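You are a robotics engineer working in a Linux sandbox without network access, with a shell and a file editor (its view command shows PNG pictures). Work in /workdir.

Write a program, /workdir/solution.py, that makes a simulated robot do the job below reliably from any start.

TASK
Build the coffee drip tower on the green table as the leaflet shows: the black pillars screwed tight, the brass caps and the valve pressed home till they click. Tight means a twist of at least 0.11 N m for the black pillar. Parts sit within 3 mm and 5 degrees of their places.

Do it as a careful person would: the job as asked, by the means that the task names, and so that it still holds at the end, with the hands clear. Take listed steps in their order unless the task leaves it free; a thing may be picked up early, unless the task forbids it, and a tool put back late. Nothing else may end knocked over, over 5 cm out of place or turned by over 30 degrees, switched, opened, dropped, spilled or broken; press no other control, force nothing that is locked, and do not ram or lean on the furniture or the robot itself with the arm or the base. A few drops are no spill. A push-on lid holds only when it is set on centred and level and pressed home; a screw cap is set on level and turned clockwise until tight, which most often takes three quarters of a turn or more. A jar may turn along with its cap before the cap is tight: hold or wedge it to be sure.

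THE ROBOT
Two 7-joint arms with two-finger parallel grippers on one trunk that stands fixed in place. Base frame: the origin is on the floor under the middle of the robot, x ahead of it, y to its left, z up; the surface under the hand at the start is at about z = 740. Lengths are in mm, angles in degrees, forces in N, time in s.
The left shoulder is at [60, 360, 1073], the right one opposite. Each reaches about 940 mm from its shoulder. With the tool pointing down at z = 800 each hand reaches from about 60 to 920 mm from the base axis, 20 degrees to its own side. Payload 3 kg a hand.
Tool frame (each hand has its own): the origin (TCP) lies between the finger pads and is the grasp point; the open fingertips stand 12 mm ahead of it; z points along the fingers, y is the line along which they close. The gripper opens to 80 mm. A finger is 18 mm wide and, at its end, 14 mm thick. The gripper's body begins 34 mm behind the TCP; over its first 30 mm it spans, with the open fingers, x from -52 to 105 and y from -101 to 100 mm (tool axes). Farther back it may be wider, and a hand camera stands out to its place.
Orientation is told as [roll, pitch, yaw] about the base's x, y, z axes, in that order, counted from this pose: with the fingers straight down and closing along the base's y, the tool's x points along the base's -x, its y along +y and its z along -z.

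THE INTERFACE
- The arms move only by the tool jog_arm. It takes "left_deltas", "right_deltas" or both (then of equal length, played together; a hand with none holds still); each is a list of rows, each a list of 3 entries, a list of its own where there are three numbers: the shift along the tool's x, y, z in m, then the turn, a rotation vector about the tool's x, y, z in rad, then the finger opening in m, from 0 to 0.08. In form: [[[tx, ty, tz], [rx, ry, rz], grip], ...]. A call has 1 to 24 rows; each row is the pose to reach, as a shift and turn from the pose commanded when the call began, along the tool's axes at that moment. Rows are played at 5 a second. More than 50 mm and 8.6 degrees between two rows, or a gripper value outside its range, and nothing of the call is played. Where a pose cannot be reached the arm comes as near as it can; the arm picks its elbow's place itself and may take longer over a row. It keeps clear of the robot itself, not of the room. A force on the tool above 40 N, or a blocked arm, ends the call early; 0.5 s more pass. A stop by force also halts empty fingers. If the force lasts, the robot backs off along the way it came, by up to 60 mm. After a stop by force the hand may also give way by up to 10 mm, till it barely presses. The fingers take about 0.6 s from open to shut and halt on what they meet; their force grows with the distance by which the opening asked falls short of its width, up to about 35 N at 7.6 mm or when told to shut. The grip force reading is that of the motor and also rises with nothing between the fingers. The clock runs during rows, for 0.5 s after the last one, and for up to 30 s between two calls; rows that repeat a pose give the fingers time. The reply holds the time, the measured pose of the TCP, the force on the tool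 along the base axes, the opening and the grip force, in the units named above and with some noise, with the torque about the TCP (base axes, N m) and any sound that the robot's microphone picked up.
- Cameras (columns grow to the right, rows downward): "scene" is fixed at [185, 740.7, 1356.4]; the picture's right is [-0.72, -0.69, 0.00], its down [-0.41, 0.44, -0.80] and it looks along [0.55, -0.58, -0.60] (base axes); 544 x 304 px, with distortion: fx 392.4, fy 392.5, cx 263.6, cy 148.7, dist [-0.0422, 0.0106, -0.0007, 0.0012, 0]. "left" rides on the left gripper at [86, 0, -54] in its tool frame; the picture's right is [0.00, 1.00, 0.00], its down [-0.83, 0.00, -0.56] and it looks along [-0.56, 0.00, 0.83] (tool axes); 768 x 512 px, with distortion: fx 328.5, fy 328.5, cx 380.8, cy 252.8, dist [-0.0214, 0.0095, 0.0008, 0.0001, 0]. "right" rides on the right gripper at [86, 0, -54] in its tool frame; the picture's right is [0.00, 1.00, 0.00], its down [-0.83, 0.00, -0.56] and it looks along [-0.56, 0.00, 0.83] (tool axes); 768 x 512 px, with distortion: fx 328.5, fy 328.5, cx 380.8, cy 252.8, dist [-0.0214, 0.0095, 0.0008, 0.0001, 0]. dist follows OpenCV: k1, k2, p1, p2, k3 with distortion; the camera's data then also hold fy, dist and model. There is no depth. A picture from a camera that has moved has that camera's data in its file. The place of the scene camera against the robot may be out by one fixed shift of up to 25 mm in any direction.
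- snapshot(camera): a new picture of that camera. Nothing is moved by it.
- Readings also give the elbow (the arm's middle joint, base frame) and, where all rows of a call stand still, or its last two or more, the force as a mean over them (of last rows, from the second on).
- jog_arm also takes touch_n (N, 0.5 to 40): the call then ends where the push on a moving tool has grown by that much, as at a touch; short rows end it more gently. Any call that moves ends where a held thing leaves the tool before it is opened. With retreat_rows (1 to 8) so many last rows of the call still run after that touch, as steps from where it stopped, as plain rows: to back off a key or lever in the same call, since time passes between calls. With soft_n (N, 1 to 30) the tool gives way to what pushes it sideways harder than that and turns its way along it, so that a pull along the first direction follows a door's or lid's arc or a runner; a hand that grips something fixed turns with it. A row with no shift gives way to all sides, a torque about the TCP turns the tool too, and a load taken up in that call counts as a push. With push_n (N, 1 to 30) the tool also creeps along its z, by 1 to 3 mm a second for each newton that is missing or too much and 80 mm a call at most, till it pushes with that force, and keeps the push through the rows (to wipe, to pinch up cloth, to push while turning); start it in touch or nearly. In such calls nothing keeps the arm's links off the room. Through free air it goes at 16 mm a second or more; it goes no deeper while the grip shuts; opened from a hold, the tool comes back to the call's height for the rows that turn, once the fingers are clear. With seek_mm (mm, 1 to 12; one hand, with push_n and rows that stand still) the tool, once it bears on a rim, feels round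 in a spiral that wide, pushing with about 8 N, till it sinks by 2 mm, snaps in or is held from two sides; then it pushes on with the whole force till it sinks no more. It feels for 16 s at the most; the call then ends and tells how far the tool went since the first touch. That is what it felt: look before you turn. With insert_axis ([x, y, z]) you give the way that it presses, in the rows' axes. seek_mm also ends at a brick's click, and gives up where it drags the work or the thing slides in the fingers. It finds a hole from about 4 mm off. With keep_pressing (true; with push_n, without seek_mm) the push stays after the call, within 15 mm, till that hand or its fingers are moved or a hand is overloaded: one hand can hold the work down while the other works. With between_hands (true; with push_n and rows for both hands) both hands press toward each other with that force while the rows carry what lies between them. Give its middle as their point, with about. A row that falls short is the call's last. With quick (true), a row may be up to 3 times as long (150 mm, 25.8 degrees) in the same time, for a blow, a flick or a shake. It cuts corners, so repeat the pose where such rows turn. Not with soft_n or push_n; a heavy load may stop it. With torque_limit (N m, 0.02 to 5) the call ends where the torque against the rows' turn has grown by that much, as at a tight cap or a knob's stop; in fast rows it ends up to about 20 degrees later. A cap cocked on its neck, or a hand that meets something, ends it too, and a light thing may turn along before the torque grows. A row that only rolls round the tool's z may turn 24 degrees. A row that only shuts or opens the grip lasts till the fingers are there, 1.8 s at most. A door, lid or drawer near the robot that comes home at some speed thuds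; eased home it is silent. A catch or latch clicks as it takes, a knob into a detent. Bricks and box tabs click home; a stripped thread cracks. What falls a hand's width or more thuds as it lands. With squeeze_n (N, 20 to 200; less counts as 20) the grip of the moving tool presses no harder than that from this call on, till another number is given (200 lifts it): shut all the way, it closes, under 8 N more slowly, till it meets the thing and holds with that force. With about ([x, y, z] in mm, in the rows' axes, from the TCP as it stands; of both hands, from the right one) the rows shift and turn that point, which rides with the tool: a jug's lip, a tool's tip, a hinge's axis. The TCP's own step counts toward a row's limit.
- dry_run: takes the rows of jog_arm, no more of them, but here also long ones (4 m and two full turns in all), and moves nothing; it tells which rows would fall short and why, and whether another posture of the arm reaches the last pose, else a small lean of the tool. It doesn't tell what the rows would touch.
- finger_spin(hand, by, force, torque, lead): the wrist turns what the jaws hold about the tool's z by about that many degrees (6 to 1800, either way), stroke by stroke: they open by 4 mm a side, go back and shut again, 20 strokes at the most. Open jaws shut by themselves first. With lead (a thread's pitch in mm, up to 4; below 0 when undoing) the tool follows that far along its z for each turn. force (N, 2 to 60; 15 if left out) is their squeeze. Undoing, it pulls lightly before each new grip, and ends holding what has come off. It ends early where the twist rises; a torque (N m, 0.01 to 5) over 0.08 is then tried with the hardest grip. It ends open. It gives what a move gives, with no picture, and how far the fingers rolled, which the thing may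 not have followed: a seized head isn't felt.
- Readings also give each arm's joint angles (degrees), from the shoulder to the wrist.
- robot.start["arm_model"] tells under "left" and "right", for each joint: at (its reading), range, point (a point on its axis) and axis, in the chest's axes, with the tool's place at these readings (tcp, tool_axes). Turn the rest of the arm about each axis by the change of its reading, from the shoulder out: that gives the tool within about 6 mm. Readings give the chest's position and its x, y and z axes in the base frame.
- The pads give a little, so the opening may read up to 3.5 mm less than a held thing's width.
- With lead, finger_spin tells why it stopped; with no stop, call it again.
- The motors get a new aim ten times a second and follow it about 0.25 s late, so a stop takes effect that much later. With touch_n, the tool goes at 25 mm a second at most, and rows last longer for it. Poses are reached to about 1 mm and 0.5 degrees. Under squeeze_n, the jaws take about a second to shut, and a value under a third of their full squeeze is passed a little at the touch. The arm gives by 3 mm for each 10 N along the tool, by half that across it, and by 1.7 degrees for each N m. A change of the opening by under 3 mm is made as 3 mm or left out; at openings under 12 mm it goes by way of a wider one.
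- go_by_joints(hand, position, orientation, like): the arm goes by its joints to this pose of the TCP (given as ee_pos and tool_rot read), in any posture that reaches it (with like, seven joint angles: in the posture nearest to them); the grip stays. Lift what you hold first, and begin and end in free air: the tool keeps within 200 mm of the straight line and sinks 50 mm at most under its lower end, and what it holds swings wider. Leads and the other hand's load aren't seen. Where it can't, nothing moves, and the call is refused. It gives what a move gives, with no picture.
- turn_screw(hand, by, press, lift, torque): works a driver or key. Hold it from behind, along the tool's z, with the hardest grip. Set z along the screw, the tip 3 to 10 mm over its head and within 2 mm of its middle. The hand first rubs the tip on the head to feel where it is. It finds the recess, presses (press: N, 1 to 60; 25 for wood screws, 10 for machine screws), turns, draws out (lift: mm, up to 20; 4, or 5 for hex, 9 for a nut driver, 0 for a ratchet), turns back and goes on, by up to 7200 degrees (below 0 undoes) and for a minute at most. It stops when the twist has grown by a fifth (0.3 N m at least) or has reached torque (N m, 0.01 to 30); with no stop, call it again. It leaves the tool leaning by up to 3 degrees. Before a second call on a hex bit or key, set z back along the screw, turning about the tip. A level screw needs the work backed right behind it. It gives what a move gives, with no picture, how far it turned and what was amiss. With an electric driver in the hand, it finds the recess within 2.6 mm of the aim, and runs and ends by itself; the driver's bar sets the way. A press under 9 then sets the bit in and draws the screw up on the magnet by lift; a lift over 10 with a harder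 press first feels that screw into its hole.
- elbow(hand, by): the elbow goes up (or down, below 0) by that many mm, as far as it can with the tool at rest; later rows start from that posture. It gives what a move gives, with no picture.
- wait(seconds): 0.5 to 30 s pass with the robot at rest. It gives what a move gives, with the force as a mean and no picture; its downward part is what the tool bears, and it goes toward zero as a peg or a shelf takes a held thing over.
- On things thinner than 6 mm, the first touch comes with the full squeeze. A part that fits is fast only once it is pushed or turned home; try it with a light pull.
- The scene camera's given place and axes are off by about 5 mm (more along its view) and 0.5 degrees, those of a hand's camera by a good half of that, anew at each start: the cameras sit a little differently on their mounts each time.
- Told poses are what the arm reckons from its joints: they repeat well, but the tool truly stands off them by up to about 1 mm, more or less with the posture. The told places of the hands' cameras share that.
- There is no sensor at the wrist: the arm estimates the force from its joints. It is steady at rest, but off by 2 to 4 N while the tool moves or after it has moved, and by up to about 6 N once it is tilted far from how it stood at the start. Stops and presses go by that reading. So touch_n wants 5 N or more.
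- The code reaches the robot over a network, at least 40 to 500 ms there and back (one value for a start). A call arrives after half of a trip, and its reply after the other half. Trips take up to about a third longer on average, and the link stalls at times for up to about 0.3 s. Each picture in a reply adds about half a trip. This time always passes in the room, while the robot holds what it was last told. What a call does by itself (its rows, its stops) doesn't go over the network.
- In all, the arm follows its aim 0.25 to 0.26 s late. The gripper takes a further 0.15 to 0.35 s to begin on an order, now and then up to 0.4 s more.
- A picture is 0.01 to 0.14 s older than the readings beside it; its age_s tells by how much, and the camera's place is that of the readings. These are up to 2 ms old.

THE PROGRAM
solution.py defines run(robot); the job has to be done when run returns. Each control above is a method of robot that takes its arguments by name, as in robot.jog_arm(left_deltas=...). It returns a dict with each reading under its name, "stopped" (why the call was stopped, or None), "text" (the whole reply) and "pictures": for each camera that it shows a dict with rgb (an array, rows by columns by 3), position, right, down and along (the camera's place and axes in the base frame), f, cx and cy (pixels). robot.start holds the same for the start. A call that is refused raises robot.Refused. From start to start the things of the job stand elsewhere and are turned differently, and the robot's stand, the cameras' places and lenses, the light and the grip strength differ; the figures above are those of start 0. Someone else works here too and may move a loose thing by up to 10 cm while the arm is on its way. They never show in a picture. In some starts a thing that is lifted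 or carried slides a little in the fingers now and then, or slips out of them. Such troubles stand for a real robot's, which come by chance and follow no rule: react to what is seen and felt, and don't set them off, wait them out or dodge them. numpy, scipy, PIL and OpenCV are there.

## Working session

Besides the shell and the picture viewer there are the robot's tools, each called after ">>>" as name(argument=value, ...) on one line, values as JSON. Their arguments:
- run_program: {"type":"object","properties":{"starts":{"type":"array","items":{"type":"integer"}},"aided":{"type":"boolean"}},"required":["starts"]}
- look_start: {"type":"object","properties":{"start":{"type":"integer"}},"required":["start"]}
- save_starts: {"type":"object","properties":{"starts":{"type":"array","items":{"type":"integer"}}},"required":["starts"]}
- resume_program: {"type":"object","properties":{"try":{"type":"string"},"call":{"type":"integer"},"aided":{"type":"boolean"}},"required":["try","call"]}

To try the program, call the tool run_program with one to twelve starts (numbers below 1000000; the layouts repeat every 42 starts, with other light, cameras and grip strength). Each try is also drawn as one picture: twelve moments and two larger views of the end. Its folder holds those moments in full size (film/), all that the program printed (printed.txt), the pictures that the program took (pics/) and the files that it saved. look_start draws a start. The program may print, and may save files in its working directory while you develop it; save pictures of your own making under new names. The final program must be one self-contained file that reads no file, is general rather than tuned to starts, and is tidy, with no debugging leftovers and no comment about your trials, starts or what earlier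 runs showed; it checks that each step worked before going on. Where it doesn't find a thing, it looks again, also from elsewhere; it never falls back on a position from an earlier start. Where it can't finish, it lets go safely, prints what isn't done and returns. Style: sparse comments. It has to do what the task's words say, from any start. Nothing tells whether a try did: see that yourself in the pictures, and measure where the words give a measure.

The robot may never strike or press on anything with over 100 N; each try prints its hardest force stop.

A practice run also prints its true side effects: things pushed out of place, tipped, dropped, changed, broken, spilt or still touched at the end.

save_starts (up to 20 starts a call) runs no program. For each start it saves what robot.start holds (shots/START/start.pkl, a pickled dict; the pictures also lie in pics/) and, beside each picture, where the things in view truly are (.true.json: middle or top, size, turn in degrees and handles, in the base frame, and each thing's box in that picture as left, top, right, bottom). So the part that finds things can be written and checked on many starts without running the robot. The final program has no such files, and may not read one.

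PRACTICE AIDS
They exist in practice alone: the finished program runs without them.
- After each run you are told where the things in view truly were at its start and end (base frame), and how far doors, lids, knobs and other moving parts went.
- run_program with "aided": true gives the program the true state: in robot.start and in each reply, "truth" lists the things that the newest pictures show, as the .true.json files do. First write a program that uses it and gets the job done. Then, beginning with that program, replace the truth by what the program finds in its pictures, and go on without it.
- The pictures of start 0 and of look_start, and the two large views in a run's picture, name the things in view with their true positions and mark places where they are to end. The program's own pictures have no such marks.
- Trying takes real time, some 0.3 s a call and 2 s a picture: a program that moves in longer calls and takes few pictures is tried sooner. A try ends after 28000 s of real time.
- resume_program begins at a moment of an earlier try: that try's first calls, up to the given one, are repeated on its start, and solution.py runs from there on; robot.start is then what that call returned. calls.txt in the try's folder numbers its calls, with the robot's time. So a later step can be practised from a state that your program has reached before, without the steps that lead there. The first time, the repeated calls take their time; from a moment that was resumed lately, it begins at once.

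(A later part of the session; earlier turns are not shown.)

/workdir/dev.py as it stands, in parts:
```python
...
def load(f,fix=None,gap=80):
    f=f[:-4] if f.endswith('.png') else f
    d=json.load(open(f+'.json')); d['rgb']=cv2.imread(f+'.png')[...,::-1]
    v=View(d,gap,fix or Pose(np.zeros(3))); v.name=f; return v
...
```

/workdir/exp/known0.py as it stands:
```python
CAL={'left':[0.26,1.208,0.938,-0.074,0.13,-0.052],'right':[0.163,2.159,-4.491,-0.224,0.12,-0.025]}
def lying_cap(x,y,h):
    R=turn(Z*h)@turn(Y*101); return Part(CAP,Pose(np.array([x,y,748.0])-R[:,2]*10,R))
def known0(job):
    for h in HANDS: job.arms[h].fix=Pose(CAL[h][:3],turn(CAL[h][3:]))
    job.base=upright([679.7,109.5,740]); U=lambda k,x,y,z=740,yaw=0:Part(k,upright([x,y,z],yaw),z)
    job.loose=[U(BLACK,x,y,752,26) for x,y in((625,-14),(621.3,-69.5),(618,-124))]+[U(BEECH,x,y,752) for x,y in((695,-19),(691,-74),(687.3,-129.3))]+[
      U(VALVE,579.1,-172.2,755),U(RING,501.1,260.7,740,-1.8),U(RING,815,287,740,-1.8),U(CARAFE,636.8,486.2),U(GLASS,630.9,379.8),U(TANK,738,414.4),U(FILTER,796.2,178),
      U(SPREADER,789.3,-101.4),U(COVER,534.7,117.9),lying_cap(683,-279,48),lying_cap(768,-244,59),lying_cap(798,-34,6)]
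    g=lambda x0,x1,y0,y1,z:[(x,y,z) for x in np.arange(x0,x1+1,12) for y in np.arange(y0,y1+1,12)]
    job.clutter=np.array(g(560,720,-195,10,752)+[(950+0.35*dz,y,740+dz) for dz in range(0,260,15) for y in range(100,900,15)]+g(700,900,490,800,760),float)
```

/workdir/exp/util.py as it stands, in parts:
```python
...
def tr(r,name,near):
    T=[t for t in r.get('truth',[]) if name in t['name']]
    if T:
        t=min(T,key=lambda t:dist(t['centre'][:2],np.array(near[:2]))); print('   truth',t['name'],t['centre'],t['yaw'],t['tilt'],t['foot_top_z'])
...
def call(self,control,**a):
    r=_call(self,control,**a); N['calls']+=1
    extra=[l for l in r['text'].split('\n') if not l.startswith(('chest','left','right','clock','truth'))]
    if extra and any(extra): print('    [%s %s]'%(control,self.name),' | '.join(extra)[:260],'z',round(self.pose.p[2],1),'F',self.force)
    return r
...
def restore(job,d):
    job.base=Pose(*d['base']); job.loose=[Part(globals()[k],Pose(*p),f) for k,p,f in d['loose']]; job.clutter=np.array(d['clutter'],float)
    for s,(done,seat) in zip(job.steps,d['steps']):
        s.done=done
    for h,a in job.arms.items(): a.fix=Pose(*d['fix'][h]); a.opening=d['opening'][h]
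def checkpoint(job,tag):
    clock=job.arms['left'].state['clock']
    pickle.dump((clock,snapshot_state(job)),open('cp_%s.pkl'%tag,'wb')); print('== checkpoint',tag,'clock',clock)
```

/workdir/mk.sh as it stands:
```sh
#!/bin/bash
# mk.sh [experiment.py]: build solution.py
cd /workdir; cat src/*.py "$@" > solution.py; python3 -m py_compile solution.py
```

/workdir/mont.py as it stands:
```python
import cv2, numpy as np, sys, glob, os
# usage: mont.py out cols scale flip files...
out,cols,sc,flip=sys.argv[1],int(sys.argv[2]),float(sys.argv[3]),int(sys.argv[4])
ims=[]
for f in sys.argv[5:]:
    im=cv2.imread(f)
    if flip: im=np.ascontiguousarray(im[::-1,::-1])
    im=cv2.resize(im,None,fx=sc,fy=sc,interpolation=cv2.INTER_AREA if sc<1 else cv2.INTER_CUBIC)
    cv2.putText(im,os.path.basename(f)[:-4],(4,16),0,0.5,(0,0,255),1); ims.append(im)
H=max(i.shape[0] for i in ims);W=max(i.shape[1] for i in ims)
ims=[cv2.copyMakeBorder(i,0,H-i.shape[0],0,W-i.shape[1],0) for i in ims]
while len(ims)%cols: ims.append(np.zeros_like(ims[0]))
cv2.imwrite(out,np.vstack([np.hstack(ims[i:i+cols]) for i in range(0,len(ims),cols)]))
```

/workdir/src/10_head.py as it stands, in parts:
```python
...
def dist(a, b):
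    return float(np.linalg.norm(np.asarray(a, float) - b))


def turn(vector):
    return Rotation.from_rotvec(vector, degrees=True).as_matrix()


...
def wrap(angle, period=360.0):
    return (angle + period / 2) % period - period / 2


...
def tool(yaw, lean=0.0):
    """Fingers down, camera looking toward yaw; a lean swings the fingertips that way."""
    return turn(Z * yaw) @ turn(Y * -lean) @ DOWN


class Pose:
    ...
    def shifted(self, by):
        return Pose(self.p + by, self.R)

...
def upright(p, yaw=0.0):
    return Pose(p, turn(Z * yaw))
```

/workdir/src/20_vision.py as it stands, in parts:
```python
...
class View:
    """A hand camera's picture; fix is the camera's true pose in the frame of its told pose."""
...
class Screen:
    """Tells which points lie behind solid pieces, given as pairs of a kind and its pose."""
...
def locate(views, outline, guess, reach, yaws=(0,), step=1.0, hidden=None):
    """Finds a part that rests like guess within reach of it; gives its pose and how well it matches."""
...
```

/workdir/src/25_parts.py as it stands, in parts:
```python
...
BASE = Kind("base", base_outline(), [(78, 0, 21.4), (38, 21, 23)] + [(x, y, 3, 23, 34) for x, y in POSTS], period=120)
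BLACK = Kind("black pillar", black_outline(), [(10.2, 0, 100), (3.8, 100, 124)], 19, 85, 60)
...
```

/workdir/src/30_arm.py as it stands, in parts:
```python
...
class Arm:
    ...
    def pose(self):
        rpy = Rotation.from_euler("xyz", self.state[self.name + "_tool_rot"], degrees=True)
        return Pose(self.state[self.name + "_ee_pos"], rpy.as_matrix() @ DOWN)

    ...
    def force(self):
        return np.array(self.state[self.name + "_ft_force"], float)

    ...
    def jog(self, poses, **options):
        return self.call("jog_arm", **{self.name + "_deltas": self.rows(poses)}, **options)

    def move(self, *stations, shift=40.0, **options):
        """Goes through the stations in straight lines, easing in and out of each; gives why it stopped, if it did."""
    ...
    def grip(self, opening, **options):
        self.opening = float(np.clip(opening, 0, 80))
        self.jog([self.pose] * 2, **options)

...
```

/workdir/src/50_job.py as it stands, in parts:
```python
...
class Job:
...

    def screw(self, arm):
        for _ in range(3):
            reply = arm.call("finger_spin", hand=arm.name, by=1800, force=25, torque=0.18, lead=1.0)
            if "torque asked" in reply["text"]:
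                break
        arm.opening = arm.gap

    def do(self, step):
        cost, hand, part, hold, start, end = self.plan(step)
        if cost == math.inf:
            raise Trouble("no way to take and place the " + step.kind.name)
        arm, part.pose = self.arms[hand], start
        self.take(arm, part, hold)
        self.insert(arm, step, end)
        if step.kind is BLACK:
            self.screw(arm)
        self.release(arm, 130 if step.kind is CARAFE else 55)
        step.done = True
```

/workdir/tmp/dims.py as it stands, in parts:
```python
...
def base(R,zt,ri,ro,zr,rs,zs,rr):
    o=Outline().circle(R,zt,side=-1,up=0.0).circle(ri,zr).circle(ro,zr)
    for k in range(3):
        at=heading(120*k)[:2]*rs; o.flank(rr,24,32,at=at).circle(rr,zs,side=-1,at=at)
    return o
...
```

View /workdir/runs/011_start0/film.png

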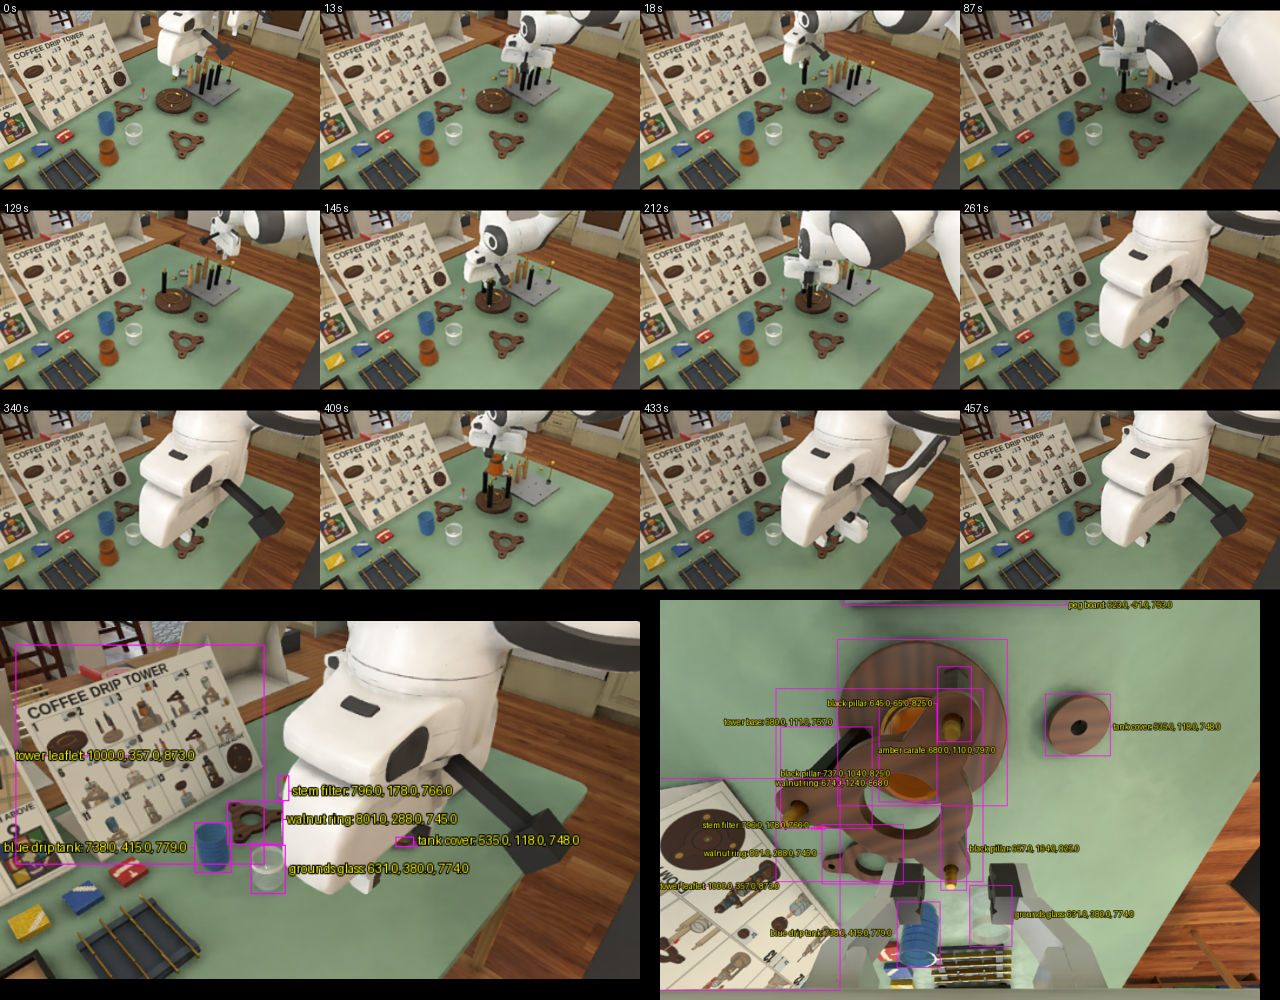

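```bash
cd /workdir && cat > exp/e5.py <<'E'
def run(robot):
    job=Job(robot); known0(job); a=job.arms['left']
    job.base=upright([682.11,112.61,740],-5.4)
    S=job.base([58,0,23])
    def state(tag):
        r=robot.snapshot(camera='left'); v=View(r['pictures']['left'],a.gap,a.fix)
        job.base,s=locate([v],BASE.outline,job.base,6,np.arange(-8,9,2),hidden=Screen([(BLACK,job.base@job.steps[1].seat)]))
        t=min([t for t in r['truth'] if 'black' in t['name']],key=lambda t:dist(t['centre'][:2],S[:2]))
        w=robot.wait(seconds=1)
        print(tag,'tool %.1f base %.1f pillar %.0f rel %.1f'%(a.pose.yaw,job.base.yaw,t['yaw'],wrap(t['yaw']-job.base.yaw)),'z %.1f'%a.pose.p[2],'F',w['left_ft_force'],'T',w['left_ft_torque'],'j7',a.state['left_joint angles'][6],'gap',a.gap)
        return t['yaw']
    y=state('start')
    yaw=y+90+60*round((30-y-90)/60)
    a.opening=30; T=Pose([*job.base([58,0,0])[:2],860],tool(yaw)); a.move(T); state('open')
    a.grip(0); state('grip')
    a.jog([a.pose]*3,push_n=25,keep_pressing=True); state('push')
    for i in range(22):
        a.jog([Pose(a.pose.p,turn(Z*-3)@a.pose.R)]*3,push_n=25,keep_pressing=True); state('t')
E
./mk.sh exp/util.py exp/known0.py exp/e5.py
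```

```text
(no output)
```

>>> resume_program(try="011_start0", call=15, aided=true)

```text
start 0: the program ran to its end; ended at 212 s after 78 calls; force stops 0; side effects: ct leg1 is still touched; picture: runs/012_start0/film.png
truly, at the start (base frame, mm): beech pillar middle [695.0, -19.0, 811.0], turned -94.0 degrees; beech pillar middle [691.0, -74.0, 811.0], turned -94.0 degrees; beech pillar middle [688.0, -128.0, 811.0], turned -94.0 degrees; walnut ring middle [494.0, 274.0, 745.0], turned 28.0 degrees; walnut ring middle [801.0, 288.0, 745.0], turned -92.0 degrees; amber carafe middle [637.0, 487.0, 774.0], turned -18.0 degrees; grounds glass middle [631.0, 380.0, 774.0], turned 113.0 degrees; blue drip tank middle [738.0, 415.0, 779.0], turned 90.0 degrees; stem filter middle [796.0, 178.0, 766.0], turned -166.0 degrees; drip spreader middle [790.0, -100.0, 748.0], turned -30.0 degrees; tank cover middle [535.0, 118.0, 748.0], turned -176.0 degrees; black pillar middle [625.0, -14.0, 814.0], turned -94.0 degrees; brass cap middle [768.0, -244.0, 748.0], turned 59.0 degrees; black pillar middle [622.0, -69.0, 814.0], turned -94.0 degrees; brass cap middle [683.0, -278.0, 748.0], turned 47.0 degrees; black pillar middle [618.0, -124.0, 814.0], turned -94.0 degrees
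truly, at the end (base frame, mm): beech pillar middle [695.0, -19.0, 811.0], turned -94.0 degrees; beech pillar middle [691.0, -74.0, 811.0], turned -94.0 degrees; beech pillar middle [688.0, -128.0, 811.0], turned -94.0 degrees; walnut ring middle [494.0, 274.0, 745.0], turned 28.0 degrees; walnut ring middle [801.0, 288.0, 745.0], turned -92.0 degrees; amber carafe middle [637.0, 487.0, 774.0], turned -18.0 degrees; grounds glass middle [631.0, 380.0, 774.0], turned 113.0 degrees; blue drip tank middle [738.0, 415.0, 779.0], turned 90.0 degrees; stem filter middle [796.0, 178.0, 766.0], turned -166.0 degrees; drip spreader middle [790.0, -100.0, 748.0], turned -30.0 degrees; tank cover middle [535.0, 118.0, 748.0], turned -176.0 degrees; black pillar middle [745.0, 108.0, 825.0], turned -90.0 degrees; black pillar middle [622.0, -69.0, 814.0], turned -94.0 degrees; brass cap middle [683.0, -278.0, 748.0], turned 47.0 degrees; black pillar middle [618.0, -124.0, 814.0], turned -94.0 degrees; brass cap middle [798.0, -34.0, 748.0], turned 6.0 degrees
] T [0.4, 0.61, 0.07] j7 73.2 gap 18.7
t tool -124.8 base -8.3 pillar -35 rel -26.7 z 859.6 F [-5.4, 2.2, 24.3] T [0.26, 0.39, -0.04] j7 70.7 gap 18.7
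t tool -128.0 base -11.6 pillar -38 rel -26.4 z 859.8 F [-4.7, 0.8, 26.8] T [0.43, 0.6, 0.0] j7 67.6 gap 18.7
t tool -130.7 base -13.8 pillar -40 rel -26.2 z 859.7 F [-5.8, 1.8, 25.7] T [0.43, 0.18, -0.04] j7 65.1 gap 18.7
t tool -133.8 base -14.4 pillar -43 rel -28.6 z 859.5 F [-3.7, 3.1, 23.9] T [0.5, 0.29, 0.16] j7 62.3 gap 18.7
t tool -136.7 base -16.5 pillar -46 rel -29.5 z 859.4 F [-5.7, 1.2, 25.4] T [0.51, 0.28, 0.01] j7 59.6 gap 18.7
t tool -139.7 base -19.3 pillar -49 rel -29.7 z 859.3 F [-1.8, 4.0, 24.7] T [0.39, 0.37, -0.04] j7 56.8 gap 18.7
t tool -142.6 base -21.3 pillar -52 rel -30.7 z 859.2 F [-3.4, 5.1, 23.9] T [0.34, 0.23, 0.12] j7 54.3 gap 18.7
t tool -145.3 base -23.3 pillar -54 rel -30.7 z 859.0 F [-2.3, 5.0, 25.0] T [0.19, 0.24, 0.22] j7 51.6 gap 18.7
t tool -148.2 base -25.9 pillar -57 rel -31.1 z 858.7 F [-2.4, 3.7, 24.0] T [0.18, 0.22, 0.27] j7 49.1 gap 18.7
t tool -151.3 base -28.5 pillar -59 rel -30.5 z 858.2 F [2.1, 2.4, 23.2] T [0.35, 0.59, 0.36] j7 46.2 gap 18.7
t tool -154.3 base -31.5 pillar -62 rel -30.5 z 857.5 F [-1.5, 3.7, 25.2] T [0.3, 0.26, 0.23] j7 43.5 gap 18.7
t tool -157.2 base -33.1 pillar -64 rel -30.9 z 857.5 F [-0.3, 2.8, 24.5] T [0.22, 0.23, 0.32] j7 40.9 gap 19.0
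t tool -159.6 base -33.7 pillar -65 rel -31.3 z 857.5 F [-0.4, 2.8, 24.9] T [0.34, 0.26, 0.64] j7 38.8 gap 19.2
t tool -162.8 base -35.3 pillar -66 rel -30.7 z 857.5 F [0.4, 1.6, 25.5] T [0.44, 0.31, 0.58] j7 36.0 gap 19.4
t tool -166.6 base -38.6 pillar -69 rel -30.4 z 857.6 F [-3.2, 4.5, 24.8] T [0.4, -0.08, 0.21] j7 32.4 gap 19.7
t tool -169.8 base -42.0 pillar -73 rel -31.0 z 857.6 F [-3.3, 4.6, 25.2] T [0.43, -0.23, 0.15] j7 29.5 gap 19.7
t tool -171.9 base -43.6 pillar -74 rel -30.4 z 857.6 F [-1.1, 2.6, 24.3] T [0.68, 0.07, 0.43] j7 27.5 gap 19.7
t tool -175.3 base -46.9 pillar -78 rel -31.1 z 857.6 F [-3.5, 5.9, 26.6] T [0.43, 0.04, 0.11] j7 24.4 gap 19.7
t tool -178.6 base -50.2 pillar -81 rel -30.8 z 857.6 F [-4.3, 5.4, 26.2] T [0.47, -0.26, 0.16] j7 21.4 gap 19.7
t tool 178.5 base -53.0 pillar -84 rel -31.0 z 857.6 F [-0.8, 3.7, 24.8] T [0.55, -0.02, 0.17] j7 18.8 gap 19.7
t tool 175.5 base -55.6 pillar -87 rel -31.4 z 857.5 F [-2.1, 1.1, 25.4] T [0.75, -0.1, 0.26] j7 16.0 gap 19.7
t tool 172.5 base -58.4 pillar -89 rel -30.6 z 857.5 F [-2.5, 2.5, 23.6] T [0.66, -0.02, 0.18] j7 13.2 gap 19.7
```

```bash
cd /workdir && head -8 runs/012_start0/printed.txt | cut -c1-220; cat runs/011_start0/printed.txt | grep -n -i "finger_spin"
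```

```text
start tool 58.8 base -5.5 pillar -32 rel -26.5 z 859.1 F [2.2, -2.8, 1.2] T [0.37, 0.24, 0.03] j7 -90.5 gap 29.8
open tool -122.1 base -5.6 pillar -32 rel -26.4 z 860.1 F [3.3, -1.6, -0.1] T [0.29, 0.38, 0.06] j7 73.2 gap 29.8
grip tool -122.1 base -5.4 pillar -32 rel -26.6 z 859.9 F [3.6, -1.7, -0.1] T [0.3, 0.39, 0.06] j7 73.2 gap 18.7
push tool -122.1 base -5.4 pillar -32 rel -26.6 z 859.8 F [-4.3, 0.8, 24.6] T [0.4, 0.61, 0.07] j7 73.2 gap 18.7
t tool -124.8 base -8.3 pillar -35 rel -26.7 z 859.6 F [-5.4, 2.2, 24.3] T [0.26, 0.39, -0.04] j7 70.7 gap 18.7
t tool -128.0 base -11.6 pillar -38 rel -26.4 z 859.8 F [-4.7, 0.8, 26.8] T [0.43, 0.6, 0.0] j7 67.6 gap 18.7
t tool -130.7 base -13.8 pillar -40 rel -26.2 z 859.7 F [-5.8, 1.8, 25.7] T [0.43, 0.18, -0.04] j7 65.1 gap 18.7
t tool -133.8 base -14.4 pillar -43 rel -28.6 z 859.5 F [-3.7, 3.1, 23.9] T [0.5, 0.29, 0.16] j7 62.3 gap 18.7
7:    [finger_spin left] fingers rolled: 1130.0 | strokes: 7 z 860.9 F [ 1.  -1.4 -0.1]
8:    [finger_spin left] fingers rolled: 287.0 | strokes: 4 | stopped: the twist at the wrist rose to the torque asked for z 859.4 F [ 2.2 -2.8  1.2]
16:    [finger_spin left] fingers rolled: 1120.0 | strokes: 7 z 861.0 F [ 0.5 -1.2 -1. ]
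17:    [finger_spin left] fingers rolled: 312.0 | strokes: 4 | stopped: the twist at the wrist rose to the torque asked for z 860.2 F [ 3.  -0.5  0.2]
25:    [finger_spin right] fingers rolled: 1050.0 | strokes: 7 z 860.1 F [2.  1.7 0.7]
26:    [finger_spin right] fingers rolled: 364.0 | strokes: 5 | stopped: the twist at the wrist rose to the torque asked for z 858.4 F [1.9 0.9 0.7]
```

```bash
cd /workdir && cat > exp/e5.py <<'E'
def run(robot):
    job=Job(robot); known0(job); a=job.arms['left']
    S=job.base([58,0,23])
    def state(tag):
        r=robot.snapshot(camera='left'); v=View(r['pictures']['left'],a.gap,a.fix)
        job.base,s=locate([v],BASE.outline,job.base,25,np.arange(-24,9,2),hidden=Screen([(BLACK,job.base@job.steps[1].seat)]))
        t=min([t for t in r['truth'] if 'black' in t['name']],key=lambda t:dist(t['centre'][:2],S[:2]))
        print(tag,'tool %.1f base %.1f pillar %.0f rel %.1f'%(a.pose.yaw,job.base.yaw,t['yaw'],wrap(t['yaw']-job.base.yaw)),'z %.1f'%a.pose.p[2],job.base([58,0,0]),'%.2f'%s)
        return t['yaw']
    state('start')
    a.call('finger_spin',hand='left',by=600,force=25,torque=0.06,lead=1.0); state(0.06)
    for t in (0.09,0.12,0.15,0.18,0.22,0.26,0.3,0.4):
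        a.call('finger_spin',hand='left',by=20,force=25,torque=t,lead=1.0); state(t)
E
./mk.sh exp/util.py exp/known0.py exp/e5.py
```

```text
(no output)
```

>>> resume_program(try="011_start0", call=14, aided=true)

```text
start 0: the program ran to its end; ended at 247 s after 19 calls; force stops 0; side effects: none; picture: runs/013_start0/film.png
truly, at the start (base frame, mm): beech pillar middle [695.0, -19.0, 811.0], turned -94.0 degrees; beech pillar middle [691.0, -74.0, 811.0], turned -94.0 degrees; beech pillar middle [688.0, -128.0, 811.0], turned -94.0 degrees; walnut ring middle [494.0, 274.0, 745.0], turned 28.0 degrees; walnut ring middle [801.0, 288.0, 745.0], turned -92.0 degrees; amber carafe middle [637.0, 487.0, 774.0], turned -18.0 degrees; grounds glass middle [631.0, 380.0, 774.0], turned 113.0 degrees; blue drip tank middle [738.0, 415.0, 779.0], turned 90.0 degrees; stem filter middle [796.0, 178.0, 766.0], turned -166.0 degrees; drip spreader middle [790.0, -100.0, 748.0], turned -30.0 degrees; tank cover middle [535.0, 118.0, 748.0], turned -176.0 degrees; black pillar middle [625.0, -14.0, 814.0], turned -94.0 degrees; brass cap middle [768.0, -244.0, 748.0], turned 59.0 degrees; black pillar middle [622.0, -69.0, 814.0], turned -94.0 degrees; brass cap middle [683.0, -278.0, 748.0], turned 47.0 degrees; black pillar middle [618.0, -124.0, 814.0], turned -94.0 degrees
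truly, at the end (base frame, mm): beech pillar middle [695.0, -19.0, 811.0], turned -94.0 degrees; beech pillar middle [691.0, -74.0, 811.0], turned -94.0 degrees; beech pillar middle [688.0, -128.0, 811.0], turned -94.0 degrees; walnut ring middle [494.0, 274.0, 745.0], turned 28.0 degrees; walnut ring middle [801.0, 288.0, 745.0], turned -92.0 degrees; amber carafe middle [637.0, 487.0, 774.0], turned -18.0 degrees; grounds glass middle [631.0, 380.0, 774.0], turned 113.0 degrees; blue drip tank middle [738.0, 415.0, 779.0], turned 90.0 degrees; stem filter middle [796.0, 178.0, 766.0], turned -166.0 degrees; drip spreader middle [790.0, -100.0, 748.0], turned -30.0 degrees; tank cover middle [535.0, 118.0, 748.0], turned -176.0 degrees; black pillar middle [732.0, 99.0, 825.0], turned -57.0 degrees; black pillar middle [622.0, -69.0, 814.0], turned -94.0 degrees; brass cap middle [683.0, -278.0, 748.0], turned 47.0 degrees; black pillar middle [618.0, -124.0, 814.0], turned -94.0 degrees; brass cap middle [798.0, -34.0, 748.0], turned 6.0 degrees
start tool -50.7 base -1.3 pillar -81 rel -79.7 z 860.6 [739.71 109.39 740.  ] 0.88
    [finger_spin left] fingers rolled: 284.0 | strokes: 6 | stopped: the twist at the wrist rose to the torque asked for z 860.3 F [ 0.8 -1.2  0.8]
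0.06 tool -112.3 base -1.6 pillar -18 rel -16.4 z 860.3 [741.51 108.74 740.  ] 0.88
    [finger_spin left] fingers rolled: 2.0 | strokes: 2 | stopped: the twist at the wrist rose to the torque asked for z 860.3 F [ 1.1  0.6 -1.9]
0.09 tool -117.5 base -1.9 pillar -28 rel -26.1 z 860.3 [741.05 108.22 740.  ] 0.89
    [finger_spin left] fingers rolled: 0.0 | strokes: 2 | stopped: the twist at the wrist rose to the torque asked for z 860.4 F [ 1.  -0.2  0.6]
0.12 tool -118.0 base -2.0 pillar -29 rel -27.0 z 860.4 [741.29 108.65 740.  ] 0.89
    [finger_spin left] fingers rolled: 2.0 | strokes: 2 | stopped: the twist at the wrist rose to the torque asked for z 860.4 F [1.2 1.4 0.8]
0.15 tool -119.8 base -3.2 pillar -30 rel -26.8 z 860.4 [741.33 108.33 740.  ] 0.88
    [finger_spin left] fingers rolled: 2.0 | strokes: 2 | stopped: the twist at the wrist rose to the torque asked for z 860.0 F [0.1 0.2 0.1]
0.18 tool -124.0 base -5.1 pillar -34 rel -28.9 z 860.0 [740.76 106.96 740.  ] 0.87
    [finger_spin left] fingers rolled: 2.0 | strokes: 2 | stopped: the twist at the wrist rose to the torque asked for z 860.1 F [ 1.4 -2.5 -1.7]
0.22 tool -130.0 base -10.2 pillar -40 rel -29.8 z 860.1 [739.79 105.65 740.  ] 0.88
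    [finger_spin left] fingers rolled: 2.0 | strokes: 2 | stopped: the twist at the wrist rose to the torque asked for z 860.2 F [ 1.4 -1.1 -1.1]
0.26 tool -137.4 base -17.4 pillar -47 rel -29.6 z 860.2 [737.81 103.35 740.  ] 0.88
    [finger_spin left] fingers rolled: 2.0 | strokes: 2 | stopped: the twist at the wrist rose to the torque asked for z 860.3 F [ 0.5 -1.8  2.1]
0.3 tool -144.9 base -23.7 pillar -54 rel -30.3 z 860.3 [735.11 101.39 740.  ] 0.88
    [finger_spin left] fingers rolled: 20.0 | strokes: 1 z 860.0 F [ 0.7 -1.3  0.5]
0.4 tool -165.1 base -26.5 pillar -57 rel -30.5 z 860.0 [732.21  99.27 740.  ] 0.88
```

```bash
cd /workdir && cat > exp/e5.py <<'E'
def run(robot):
    job=Job(robot); known0(job); a=job.arms['left']; b=job.arms['right']
    job.base=upright([681.7,110.7,740],-1.3)
    S=job.base([58,0,23])
    def state(tag):
        r=robot.snapshot(camera='left'); v=View(r['pictures']['left'],a.gap,a.fix)
        r2=robot.snapshot(camera='right'); v2=View(r2['pictures']['right'],b.gap,b.fix)
        job.base,s=locate([v2],BASE.outline,job.base,6,np.arange(-6,7,2),hidden=Screen([(BLACK,job.base@job.steps[1].seat)]))
        t=min([t for t in r['truth']+r2['truth'] if 'black' in t['name']],key=lambda t:dist(t['centre'][:2],S[:2]))
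        print(tag,'tool %.1f base %.1f pillar %.0f rel %.1f'%(a.pose.yaw,job.base.yaw,t['yaw'],wrap(t['yaw']-job.base.yaw)),'z %.1f'%a.pose.p[2],job.base([58,0,0]),'%.2f'%s,b.force)
        return t['yaw']
    b.opening=0
    T=Pose(job.base([-58,0,23+16]),tool(200,-38))
    b.move(Pose([420,-100,1000],tool(100)),Pose([430,40,900],tool(200,-38)),T.shifted(-40*T.axis),T.shifted(Z*2))
    print(b.pose.p,T.p)
    b.move(T.shifted(Z*-8),shift=1.5,touch_n=14); b.jog([b.pose.shifted(-Z*3)]*2); print(b.pose.p,b.force)
    state('start')
    a.call('finger_spin',hand='left',by=600,force=25,torque=0.06,lead=1.0); state(0.06)
    for t in (0.09,0.12,0.15,0.18,0.22,0.26,0.3,0.35,0.4,0.5,0.6,0.8):
        a.call('finger_spin',hand='left',by=30,force=25,torque=t,lead=1.0); state(t)
E
./mk.sh exp/util.py exp/known0.py exp/e5.py
```

```text
(no output)
```

>>> resume_program(try="011_start0", call=14, aided=true)

```text
start 0: the program ran to its end; ended at 168 s after 45 calls; force stops 0; side effects: ct base is still touched; picture: runs/014_start0/film.png
truly, at the start (base frame, mm): beech pillar middle [695.0, -19.0, 811.0], turned -94.0 degrees; beech pillar middle [691.0, -74.0, 811.0], turned -94.0 degrees; beech pillar middle [688.0, -128.0, 811.0], turned -94.0 degrees; walnut ring middle [494.0, 274.0, 745.0], turned 28.0 degrees; walnut ring middle [801.0, 288.0, 745.0], turned -92.0 degrees; amber carafe middle [637.0, 487.0, 774.0], turned -18.0 degrees; grounds glass middle [631.0, 380.0, 774.0], turned 113.0 degrees; blue drip tank middle [738.0, 415.0, 779.0], turned 90.0 degrees; stem filter middle [796.0, 178.0, 766.0], turned -166.0 degrees; drip spreader middle [790.0, -100.0, 748.0], turned -30.0 degrees; tank cover middle [535.0, 118.0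, 748.0], turned -176.0 degrees; black pillar middle [625.0, -14.0, 814.0], turned -94.0 degrees; brass cap middle [768.0, -244.0, 748.0], turned 59.0 degrees; black pillar middle [622.0, -69.0, 814.0], turned -94.0 degrees; brass cap middle [683.0, -278.0, 748.0], turned 47.0 degrees; black pillar middle [618.0, -124.0, 814.0], turned -94.0 degrees
truly, at the end (base frame, mm): beech pillar middle [695.0, -19.0, 811.0], turned -94.0 degrees; beech pillar middle [691.0, -74.0, 811.0], turned -94.0 degrees; beech pillar middle [688.0, -128.0, 811.0], turned -94.0 degrees; walnut ring middle [494.0, 274.0, 745.0], turned 28.0 degrees; walnut ring middle [801.0, 288.0, 745.0], turned -92.0 degrees; amber carafe middle [637.0, 487.0, 774.0], turned -18.0 degrees; grounds glass middle [631.0, 380.0, 774.0], turned 113.0 degrees; blue drip tank middle [738.0, 415.0, 779.0], turned 90.0 degrees; stem filter middle [796.0, 178.0, 766.0], turned -166.0 degrees; drip spreader middle [790.0, -100.0, 748.0], turned -30.0 degrees; tank cover middle [535.0, 118.0, 748.0], turned -176.0 degrees; black pillar middle [742.0, 109.0, 826.0], turned -80.0 degrees; brass cap middle [768.0, -244.0, 748.0], turned 59.0 degrees; black pillar middle [622.0, -69.0, 814.0], turned -94.0 degrees; black pillar middle [618.0, -124.0, 814.0], turned -94.0 degrees; brass cap middle [798.0, -34.0, 748.0], turned 6.0 degrees
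 [finger_spin left] fingers rolled: 0.0 | strokes: 0 | stopped: the jaws are shut, and hold nothing z 862.1 F [ 1.5 -2.   0.2]
0.12 tool 70.4 base 0.1 pillar -80 rel -80.1 z 862.1 [741.31 108.63 740.  ] 0.86 [ 2.  -1.   4.1]
    [finger_spin left] fingers rolled: 0.0 | strokes: 0 | stopped: the jaws are shut, and hold nothing z 862.1 F [ 1.5 -2.   0.2]
0.15 tool 70.4 base 0.1 pillar -80 rel -80.1 z 862.1 [741.32 108.63 740.  ] 0.86 [ 2.  -0.9  4.1]
    [finger_spin left] fingers rolled: 0.0 | strokes: 0 | stopped: the jaws are shut, and hold nothing z 862.1 F [ 1.6 -2.   0.2]
0.18 tool 70.4 base 0.1 pillar -80 rel -80.1 z 862.1 [741.32 108.68 740.  ] 0.86 [ 2.  -0.9  4. ]
    [finger_spin left] fingers rolled: 0.0 | strokes: 0 | stopped: the jaws are shut, and hold nothing z 862.1 F [ 1.4 -2.   0.1]
0.22 tool 70.4 base 0.2 pillar -80 rel -80.2 z 862.1 [741.31 108.72 740.  ] 0.86 [ 2.  -0.9  4. ]
    [finger_spin left] fingers rolled: 0.0 | strokes: 0 | stopped: the jaws are shut, and hold nothing z 862.1 F [ 1.4 -2.   0.1]
0.26 tool 70.4 base 0.2 pillar -80 rel -80.2 z 862.1 [741.31 108.72 740.  ] 0.86 [ 2.  -0.9  4.1]
    [finger_spin left] fingers rolled: 0.0 | strokes: 0 | stopped: the jaws are shut, and hold nothing z 862.1 F [ 1.4 -2.   0.1]
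0.3 tool 70.4 base 0.2 pillar -80 rel -80.2 z 862.1 [741.32 108.7  740.  ] 0.86 [ 2.  -0.8  4. ]
    [finger_spin left] fingers rolled: 0.0 | strokes: 0 | stopped: the jaws are shut, and hold nothing z 862.1 F [ 1.4 -2.1  0.1]
0.35 tool 70.4 base 0.2 pillar -80 rel -80.2 z 862.1 [741.31 108.7  740.  ] 0.86 [ 2.  -0.9  4. ]
    [finger_spin left] fingers rolled: 0.0 | strokes: 0 | stopped: the jaws are shut, and hold nothing z 862.1 F [ 1.4 -2.   0.1]
0.4 tool 70.4 base 0.2 pillar -80 rel -80.2 z 862.1 [741.32 108.71 740.  ] 0.86 [ 1.9 -0.9  4.1]
    [finger_spin left] fingers rolled: 0.0 | strokes: 0 | stopped: the jaws are shut, and hold nothing z 862.1 F [ 1.4 -2.   0.1]
0.5 tool 70.4 base 0.2 pillar -80 rel -80.2 z 862.1 [741.32 108.73 740.  ] 0.86 [ 2.  -0.9  4.1]
    [finger_spin left] fingers rolled: 0.0 | strokes: 0 | stopped: the jaws are shut, and hold nothing z 862.1 F [ 1.4 -2.   0. ]
0.6 tool 70.4 base 0.2 pillar -80 rel -80.2 z 862.1 [741.32 108.71 740.  ] 0.86 [ 2.  -0.9  4.1]
    [finger_spin left] fingers rolled: 0.0 | strokes: 0 | stopped: the jaws are shut, and hold nothing z 862.1 F [ 1.4 -2.   0.1]
0.8 tool 70.4 base 0.2 pillar -80 rel -80.2 z 862.1 [741.33 108.71 740.  ] 0.86 [ 1.9 -0.9  4. ]
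```

```bash
cd /workdir && head -9 runs/014_start0/printed.txt | cut -c1-220
```

```text
[623.3 112.9 782.5] [623.71 112.02 779.  ]
[624.  113.2 778. ] [-4.7 -5.3 19.7]
start tool -50.7 base -1.1 pillar -81 rel -79.9 z 860.9 [739.8  108.45 740.  ] 0.87 [-4.7 -5.3 19.7]
    [finger_spin left] fingers rolled: 0.0 | strokes: 0 | stopped: the grip shut on nothing z 862.1 F [ 1.5 -2.   0.4]
0.06 tool 70.4 base 0.1 pillar -80 rel -80.1 z 862.1 [741.41 108.69 740.  ] 0.86 [ 2.  -1.   4.1]
    [finger_spin left] fingers rolled: 0.0 | strokes: 0 | stopped: the jaws are shut, and hold nothing z 862.1 F [ 1.5 -2.   0.3]
0.09 tool 70.4 base 0.1 pillar -80 rel -80.1 z 862.1 [741.42 108.64 740.  ] 0.86 [ 2.  -0.9  4.1]
    [finger_spin left] fingers rolled: 0.0 | strokes: 0 | stopped: the jaws are shut, and hold nothing z 862.1 F [ 1.5 -2.   0.2]
0.12 tool 70.4 base 0.1 pillar -80 rel -80.1 z 862.1 [741.31 108.63 740.  ] 0.86 [ 2.  -1.   4.1]
```

```bash
cd /workdir && ls runs/014_start0/pics | head -8; python3 mont.py tmp/m.png 2 0.8 1 $(ls runs/014_start0/pics/*.png | grep -v 000_ | sed -n '1,6p' | tail -4); grep -n "shut on nothing" runs/*/printed.txt | cut -c1-420
```

```text
028_left.json
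028_left.png
029_right.json
029_right.png
032_left.json
032_left.png
033_right.json
033_right.png
runs/009_start0/printed.txt:11:spin clock: 165.7 | ee_pos: [722.0, 84.3, 906.0] | tool_rot: [-0.3, 0.2, 116.0] | mean force: [0.54, 1.49, 0.1] | ft_torque: [-0.17, 0.13, -0.01] | finger_gap: 0.0 | gripper_force: 23.3 | fingers rolled: 60.0 | strokes: 1 | stopped: the grip shut on nothing F [0.5, 1.5, 0.1]
runs/014_start0/printed.txt:4:    [finger_spin left] fingers rolled: 0.0 | strokes: 0 | stopped: the grip shut on nothing z 862.1 F [ 1.5 -2.   0.4]
```

View /workdir/tmp/m.png

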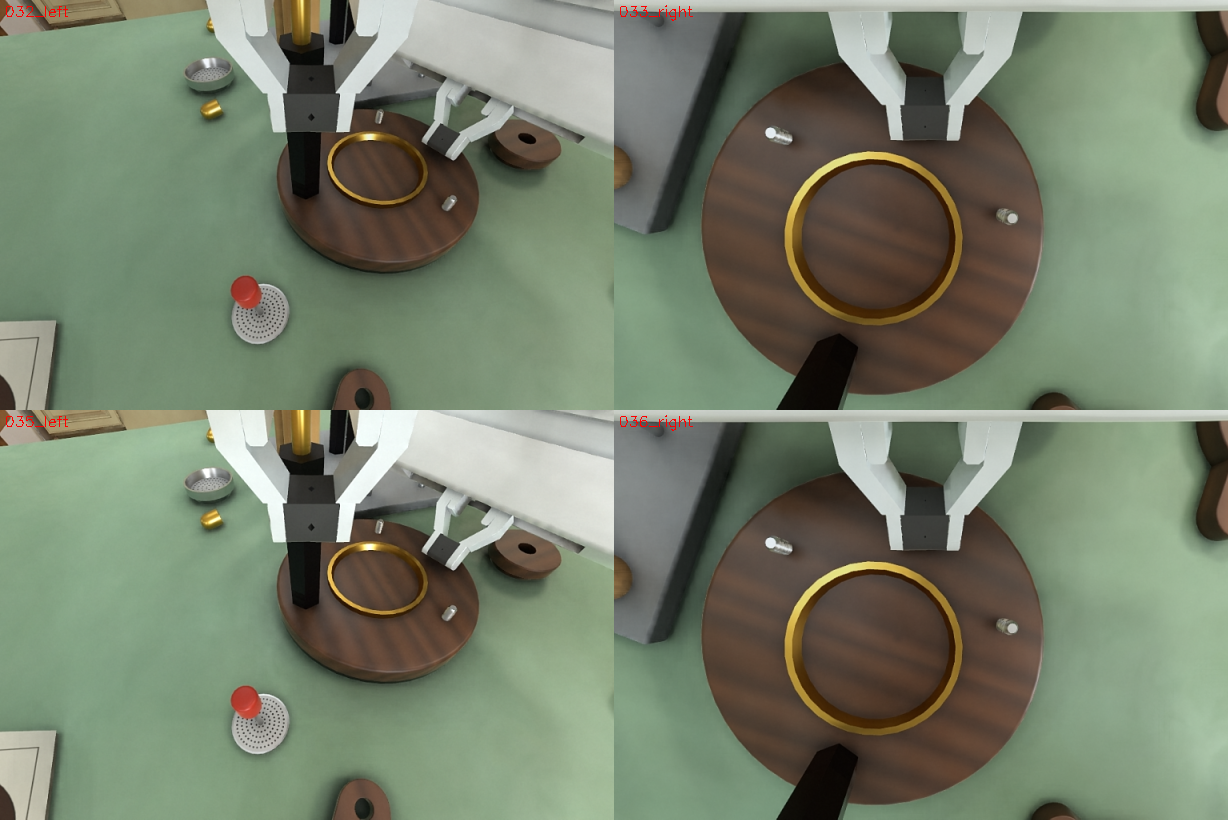

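```bash
cd /workdir && cat > exp/e5.py <<'E'
def run(robot):
    job=Job(robot); known0(job); a=job.arms['left']; b=job.arms['right']
    job.base=upright([681.7,110.7,740],-1.3)
    S=job.base([58,0,23]); blk=[upright(S,0)]
    def state(tag,pil=True):
        r=robot.snapshot(camera='left'); v=View(r['pictures']['left'],a.gap,a.fix)
        job.base,s=locate([v],BASE.outline,job.base,5,np.arange(-4,5,2),hidden=Screen([(BLACK,job.base@job.steps[1].seat)]))
        t=min([t for t in r['truth'] if 'black' in t['name']],key=lambda t:dist(t['centre'][:2],S[:2]))
        print(tag,'tool %.1f base %.1f pillar %.0f rel %.1f'%(a.pose.yaw,job.base.yaw,t['yaw'],wrap(t['yaw']-job.base.yaw)),'Tz',a.state['left_ft_torque'][2],'gap',a.gap,'%.2f'%s,b.force[2])
        return t['yaw']
    a.call('finger_spin',hand='left',by=200,force=25,torque=0.06,lead=1.0); y=state(0.06)
    yaw=y+90+60*round((-110-y-90)/60); a.opening=30
    P=job.base([58,0,120]); a.move(Pose(P,tool(-60)),Pose(P,tool(yaw))); a.grip(0)
    b.opening=0
    T=Pose(job.base([-62,0,23+16]),tool(10,30))
    b.move(Pose([430,40,900],tool(10,30)),T.shifted(-40*T.axis),T.shifted(Z*2))
    b.move(T.shifted(Z*-8),shift=1.5,touch_n=14); b.jog([b.pose.shifted(-Z*3)]*2,push_n=20,keep_pressing=True); print(b.pose.p,b.force)
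    state('held')
    for i in range(30):
        a.jog([Pose(a.pose.p,turn(Z*-(8 if i<8 else 3))@a.pose.R)]*3); state(i)
E
./mk.sh exp/util.py exp/known0.py exp/e5.py
```

```text
(no output)
```

>>> resume_program(try="011_start0", call=14, aided=true)

```text
start 0: the program ran to its end; ended at 198 s after 69 calls; force stops 0; side effects: ct base is still touched; ct leg1 is still touched; picture: runs/015_start0/film.png
truly, at the start (base frame, mm): beech pillar middle [695.0, -19.0, 811.0], turned -94.0 degrees; beech pillar middle [691.0, -74.0, 811.0], turned -94.0 degrees; beech pillar middle [688.0, -128.0, 811.0], turned -94.0 degrees; walnut ring middle [494.0, 274.0, 745.0], turned 28.0 degrees; walnut ring middle [801.0, 288.0, 745.0], turned -92.0 degrees; amber carafe middle [637.0, 487.0, 774.0], turned -18.0 degrees; grounds glass middle [631.0, 380.0, 774.0], turned 113.0 degrees; blue drip tank middle [738.0, 415.0, 779.0], turned 90.0 degrees; stem filter middle [796.0, 178.0, 766.0], turned -166.0 degrees; drip spreader middle [790.0, -100.0, 748.0], turned -30.0 degrees; tank cover middle [535.0, 118.0, 748.0], turned -176.0 degrees; black pillar middle [625.0, -14.0, 814.0], turned -94.0 degrees; brass cap middle [768.0, -244.0, 748.0], turned 59.0 degrees; black pillar middle [622.0, -69.0, 814.0], turned -94.0 degrees; brass cap middle [683.0, -278.0, 748.0], turned 47.0 degrees; black pillar middle [618.0, -124.0, 814.0], turned -94.0 degrees
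truly, at the end (base frame, mm): 
0.7 1. ]
0.06 tool 109.4 base -1.4 pillar 80 rel 81.4 Tz -0.01 gap 29.8 0.88 -0.3
    [jog_arm right] stopped in row 8 (right hand): the force on the tool changed by as much as was asked; the commanded pose now lies on the row's line, as far along as the tool got z 778.2 F [0.8 0.3 2.4]
[623.4 113.  778.2] [-2.2 -2.7 16.4]
held tool 50.0 base -1.9 pillar 80 rel 81.9 Tz -0.09 gap 18.7 0.82 16.4
0 tool 42.0 base -2.0 pillar 72 rel 74.0 Tz 0.03 gap 18.7 0.82 27.1
1 tool 33.9 base -1.9 pillar 64 rel 65.9 Tz 0.0 gap 18.7 0.83 19.6
2 tool 26.1 base -2.1 pillar 56 rel 58.1 Tz 0.02 gap 18.7 0.86 22.5
3 tool 17.9 base -2.1 pillar 48 rel 50.1 Tz 0.02 gap 18.7 0.85 21.3
4 tool 10.0 base -2.2 pillar 40 rel 42.2 Tz -0.03 gap 18.7 0.86 20.0
5 tool 2.1 base -0.1 pillar 32 rel 32.1 Tz 0.02 gap 18.7 0.87 22.0
6 tool -6.2 base -2.5 pillar 24 rel 26.5 Tz 0.06 gap 18.7 0.85 27.6
7 tool -13.9 base -2.4 pillar 16 rel 18.4 Tz 0.01 gap 18.7 0.84 26.1
8 tool -17.1 base -2.4 pillar 13 rel 15.4 Tz 0.04 gap 18.7 0.84 18.2
9 tool -20.0 base -2.4 pillar 10 rel 12.4 Tz 0.0 gap 18.7 0.84 21.4
10 tool -23.2 base -2.5 pillar 7 rel 9.5 Tz 0.03 gap 18.7 0.83 26.1
11 tool -26.0 base -2.5 pillar 4 rel 6.5 Tz -0.07 gap 18.7 0.85 22.2
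12 tool -29.0 base -2.4 pillar 1 rel 3.4 Tz -0.06 gap 18.7 0.83 28.2
13 tool -31.9 base -2.5 pillar -2 rel 0.5 Tz -0.03 gap 18.7 0.82 22.6
14 tool -35.1 base -2.6 pillar -5 rel -2.4 Tz 0.09 gap 18.7 0.82 22.4
15 tool -37.8 base -2.6 pillar -8 rel -5.4 Tz 0.02 gap 18.7 0.80 19.6
16 tool -40.9 base -2.6 pillar -11 rel -8.4 Tz 0.13 gap 18.7 0.80 22.5
17 tool -43.8 base -2.7 pillar -14 rel -11.3 Tz 0.11 gap 18.7 0.79 29.8
18 tool -46.9 base -2.8 pillar -17 rel -14.2 Tz 0.1 gap 18.7 0.80 19.8
19 tool -49.7 base -2.9 pillar -20 rel -17.1 Tz 0.14 gap 18.7 0.80 21.3
20 tool -52.6 base -2.7 pillar -23 rel -20.3 Tz 0.08 gap 18.7 0.81 19.2
21 tool -55.9 base -2.9 pillar -26 rel -23.1 Tz 0.16 gap 18.7 0.82 23.6
22 tool -58.8 base -3.1 pillar -29 rel -25.9 Tz 0.13 gap 18.7 0.82 18.5
23 tool -61.7 base -3.4 pillar -32 rel -28.6 Tz 0.15 gap 18.7 0.84 17.0
24 tool -64.5 base -3.5 pillar -34 rel -30.5 Tz 0.18 gap 18.7 0.84 28.2
25 tool -67.2 base -3.9 pillar -35 rel -31.1 Tz 0.53 gap 18.7 0.84 23.4
26 tool -70.2 base -4.6 pillar -35 rel -30.4 Tz 0.49 gap 19.2 0.84 21.4
27 tool -73.3 base -5.2 pillar -36 rel -30.8 Tz 0.57 gap 19.7 0.85 21.6
28 tool -76.5 base -5.6 pillar -36 rel -30.4 Tz 0.39 gap 19.9 0.85 21.3
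29 tool -79.1 base -5.7 pillar -36 rel -30.3 Tz 0.42 gap 20.4 0.86 21.3
```

```bash
cd /workdir && head -14 runs/015_start0/printed.txt | cut -c1-220
```

```text
    [finger_spin left] fingers rolled: 200.0 | strokes: 6 z 860.3 F [0.9 0.7 1. ]
0.06 tool 109.4 base -1.4 pillar 80 rel 81.4 Tz -0.01 gap 29.8 0.88 -0.3
    [jog_arm right] stopped in row 8 (right hand): the force on the tool changed by as much as was asked; the commanded pose now lies on the row's line, as far along as the tool got z 778.2 F [0.8 0.3 2.4]
[623.4 113.  778.2] [-2.2 -2.7 16.4]
held tool 50.0 base -1.9 pillar 80 rel 81.9 Tz -0.09 gap 18.7 0.82 16.4
0 tool 42.0 base -2.0 pillar 72 rel 74.0 Tz 0.03 gap 18.7 0.82 27.1
1 tool 33.9 base -1.9 pillar 64 rel 65.9 Tz 0.0 gap 18.7 0.83 19.6
2 tool 26.1 base -2.1 pillar 56 rel 58.1 Tz 0.02 gap 18.7 0.86 22.5
3 tool 17.9 base -2.1 pillar 48 rel 50.1 Tz 0.02 gap 18.7 0.85 21.3
4 tool 10.0 base -2.2 pillar 40 rel 42.2 Tz -0.03 gap 18.7 0.86 20.0
5 tool 2.1 base -0.1 pillar 32 rel 32.1 Tz 0.02 gap 18.7 0.87 22.0
6 tool -6.2 base -2.5 pillar 24 rel 26.5 Tz 0.06 gap 18.7 0.85 27.6
7 tool -13.9 base -2.4 pillar 16 rel 18.4 Tz 0.01 gap 18.7 0.84 26.1
8 tool -17.1 base -2.4 pillar 13 rel 15.4 Tz 0.04 gap 18.7 0.84 18.2
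```

```bash
cd /workdir
cat > cp.py <<'E'
import sys,pickle,glob,zlib,base64
d=glob.glob(f'/workdir/runs/{sys.argv[1]}_*')[0]
clock,state=pickle.load(open(f'{d}/cp_{sys.argv[2]}.pkl','rb'))
open('/workdir/exp/state.py','w').write('STATE=pickle.loads(zlib.decompress(base64.b64decode(%r)))\n'%base64.b64encode(zlib.compress(pickle.dumps(state))))
L=[l.split() for l in open(d+'/calls.txt')]
print(d.split('/')[-1],min(L,key=lambda l:abs(float(l[1])-clock)),clock)
E
python3 - <<'E'
s=open('/workdir/src/50_job.py').read()
old=s[s.index("    def screw(self"):s.index("    def do(self")]
new='''    def screw(self, arm):
        for _ in range(4):
            reply = arm.call("finger_spin", hand=arm.name, by=1000, force=25, torque=0.14, lead=1.0)
            if "torque asked" in reply["text"]:
                break
        arm.call("finger_spin", hand=arm.name, by=14, force=25, torque=0.25, lead=1.0)
        arm.opening = arm.gap

'''
open('/workdir/src/50_job.py','w').write(s.replace(old,new))
E
cat > exp/e4.py <<'E'
def run(robot):
    job=Job(robot); restore(job,STATE)
    for i,step in enumerate(job.steps):
        if step.done: continue
        try: job.do(step)
        except Trouble as e: print('TROUBLE',e); return
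        tr(robot.snapshot(camera='left'),step.kind.name.split()[-1],job.base(step.seat.p))
        checkpoint(job,'%02d'%i)
        if i==12: return
E
python3 cp.py 011 05; ./mk.sh exp/util.py exp/state.py exp/hooks.py exp/e4.py
```

```text
011_start0 ['85', '456.4', 's', 'jog_arm'] 456.4
```

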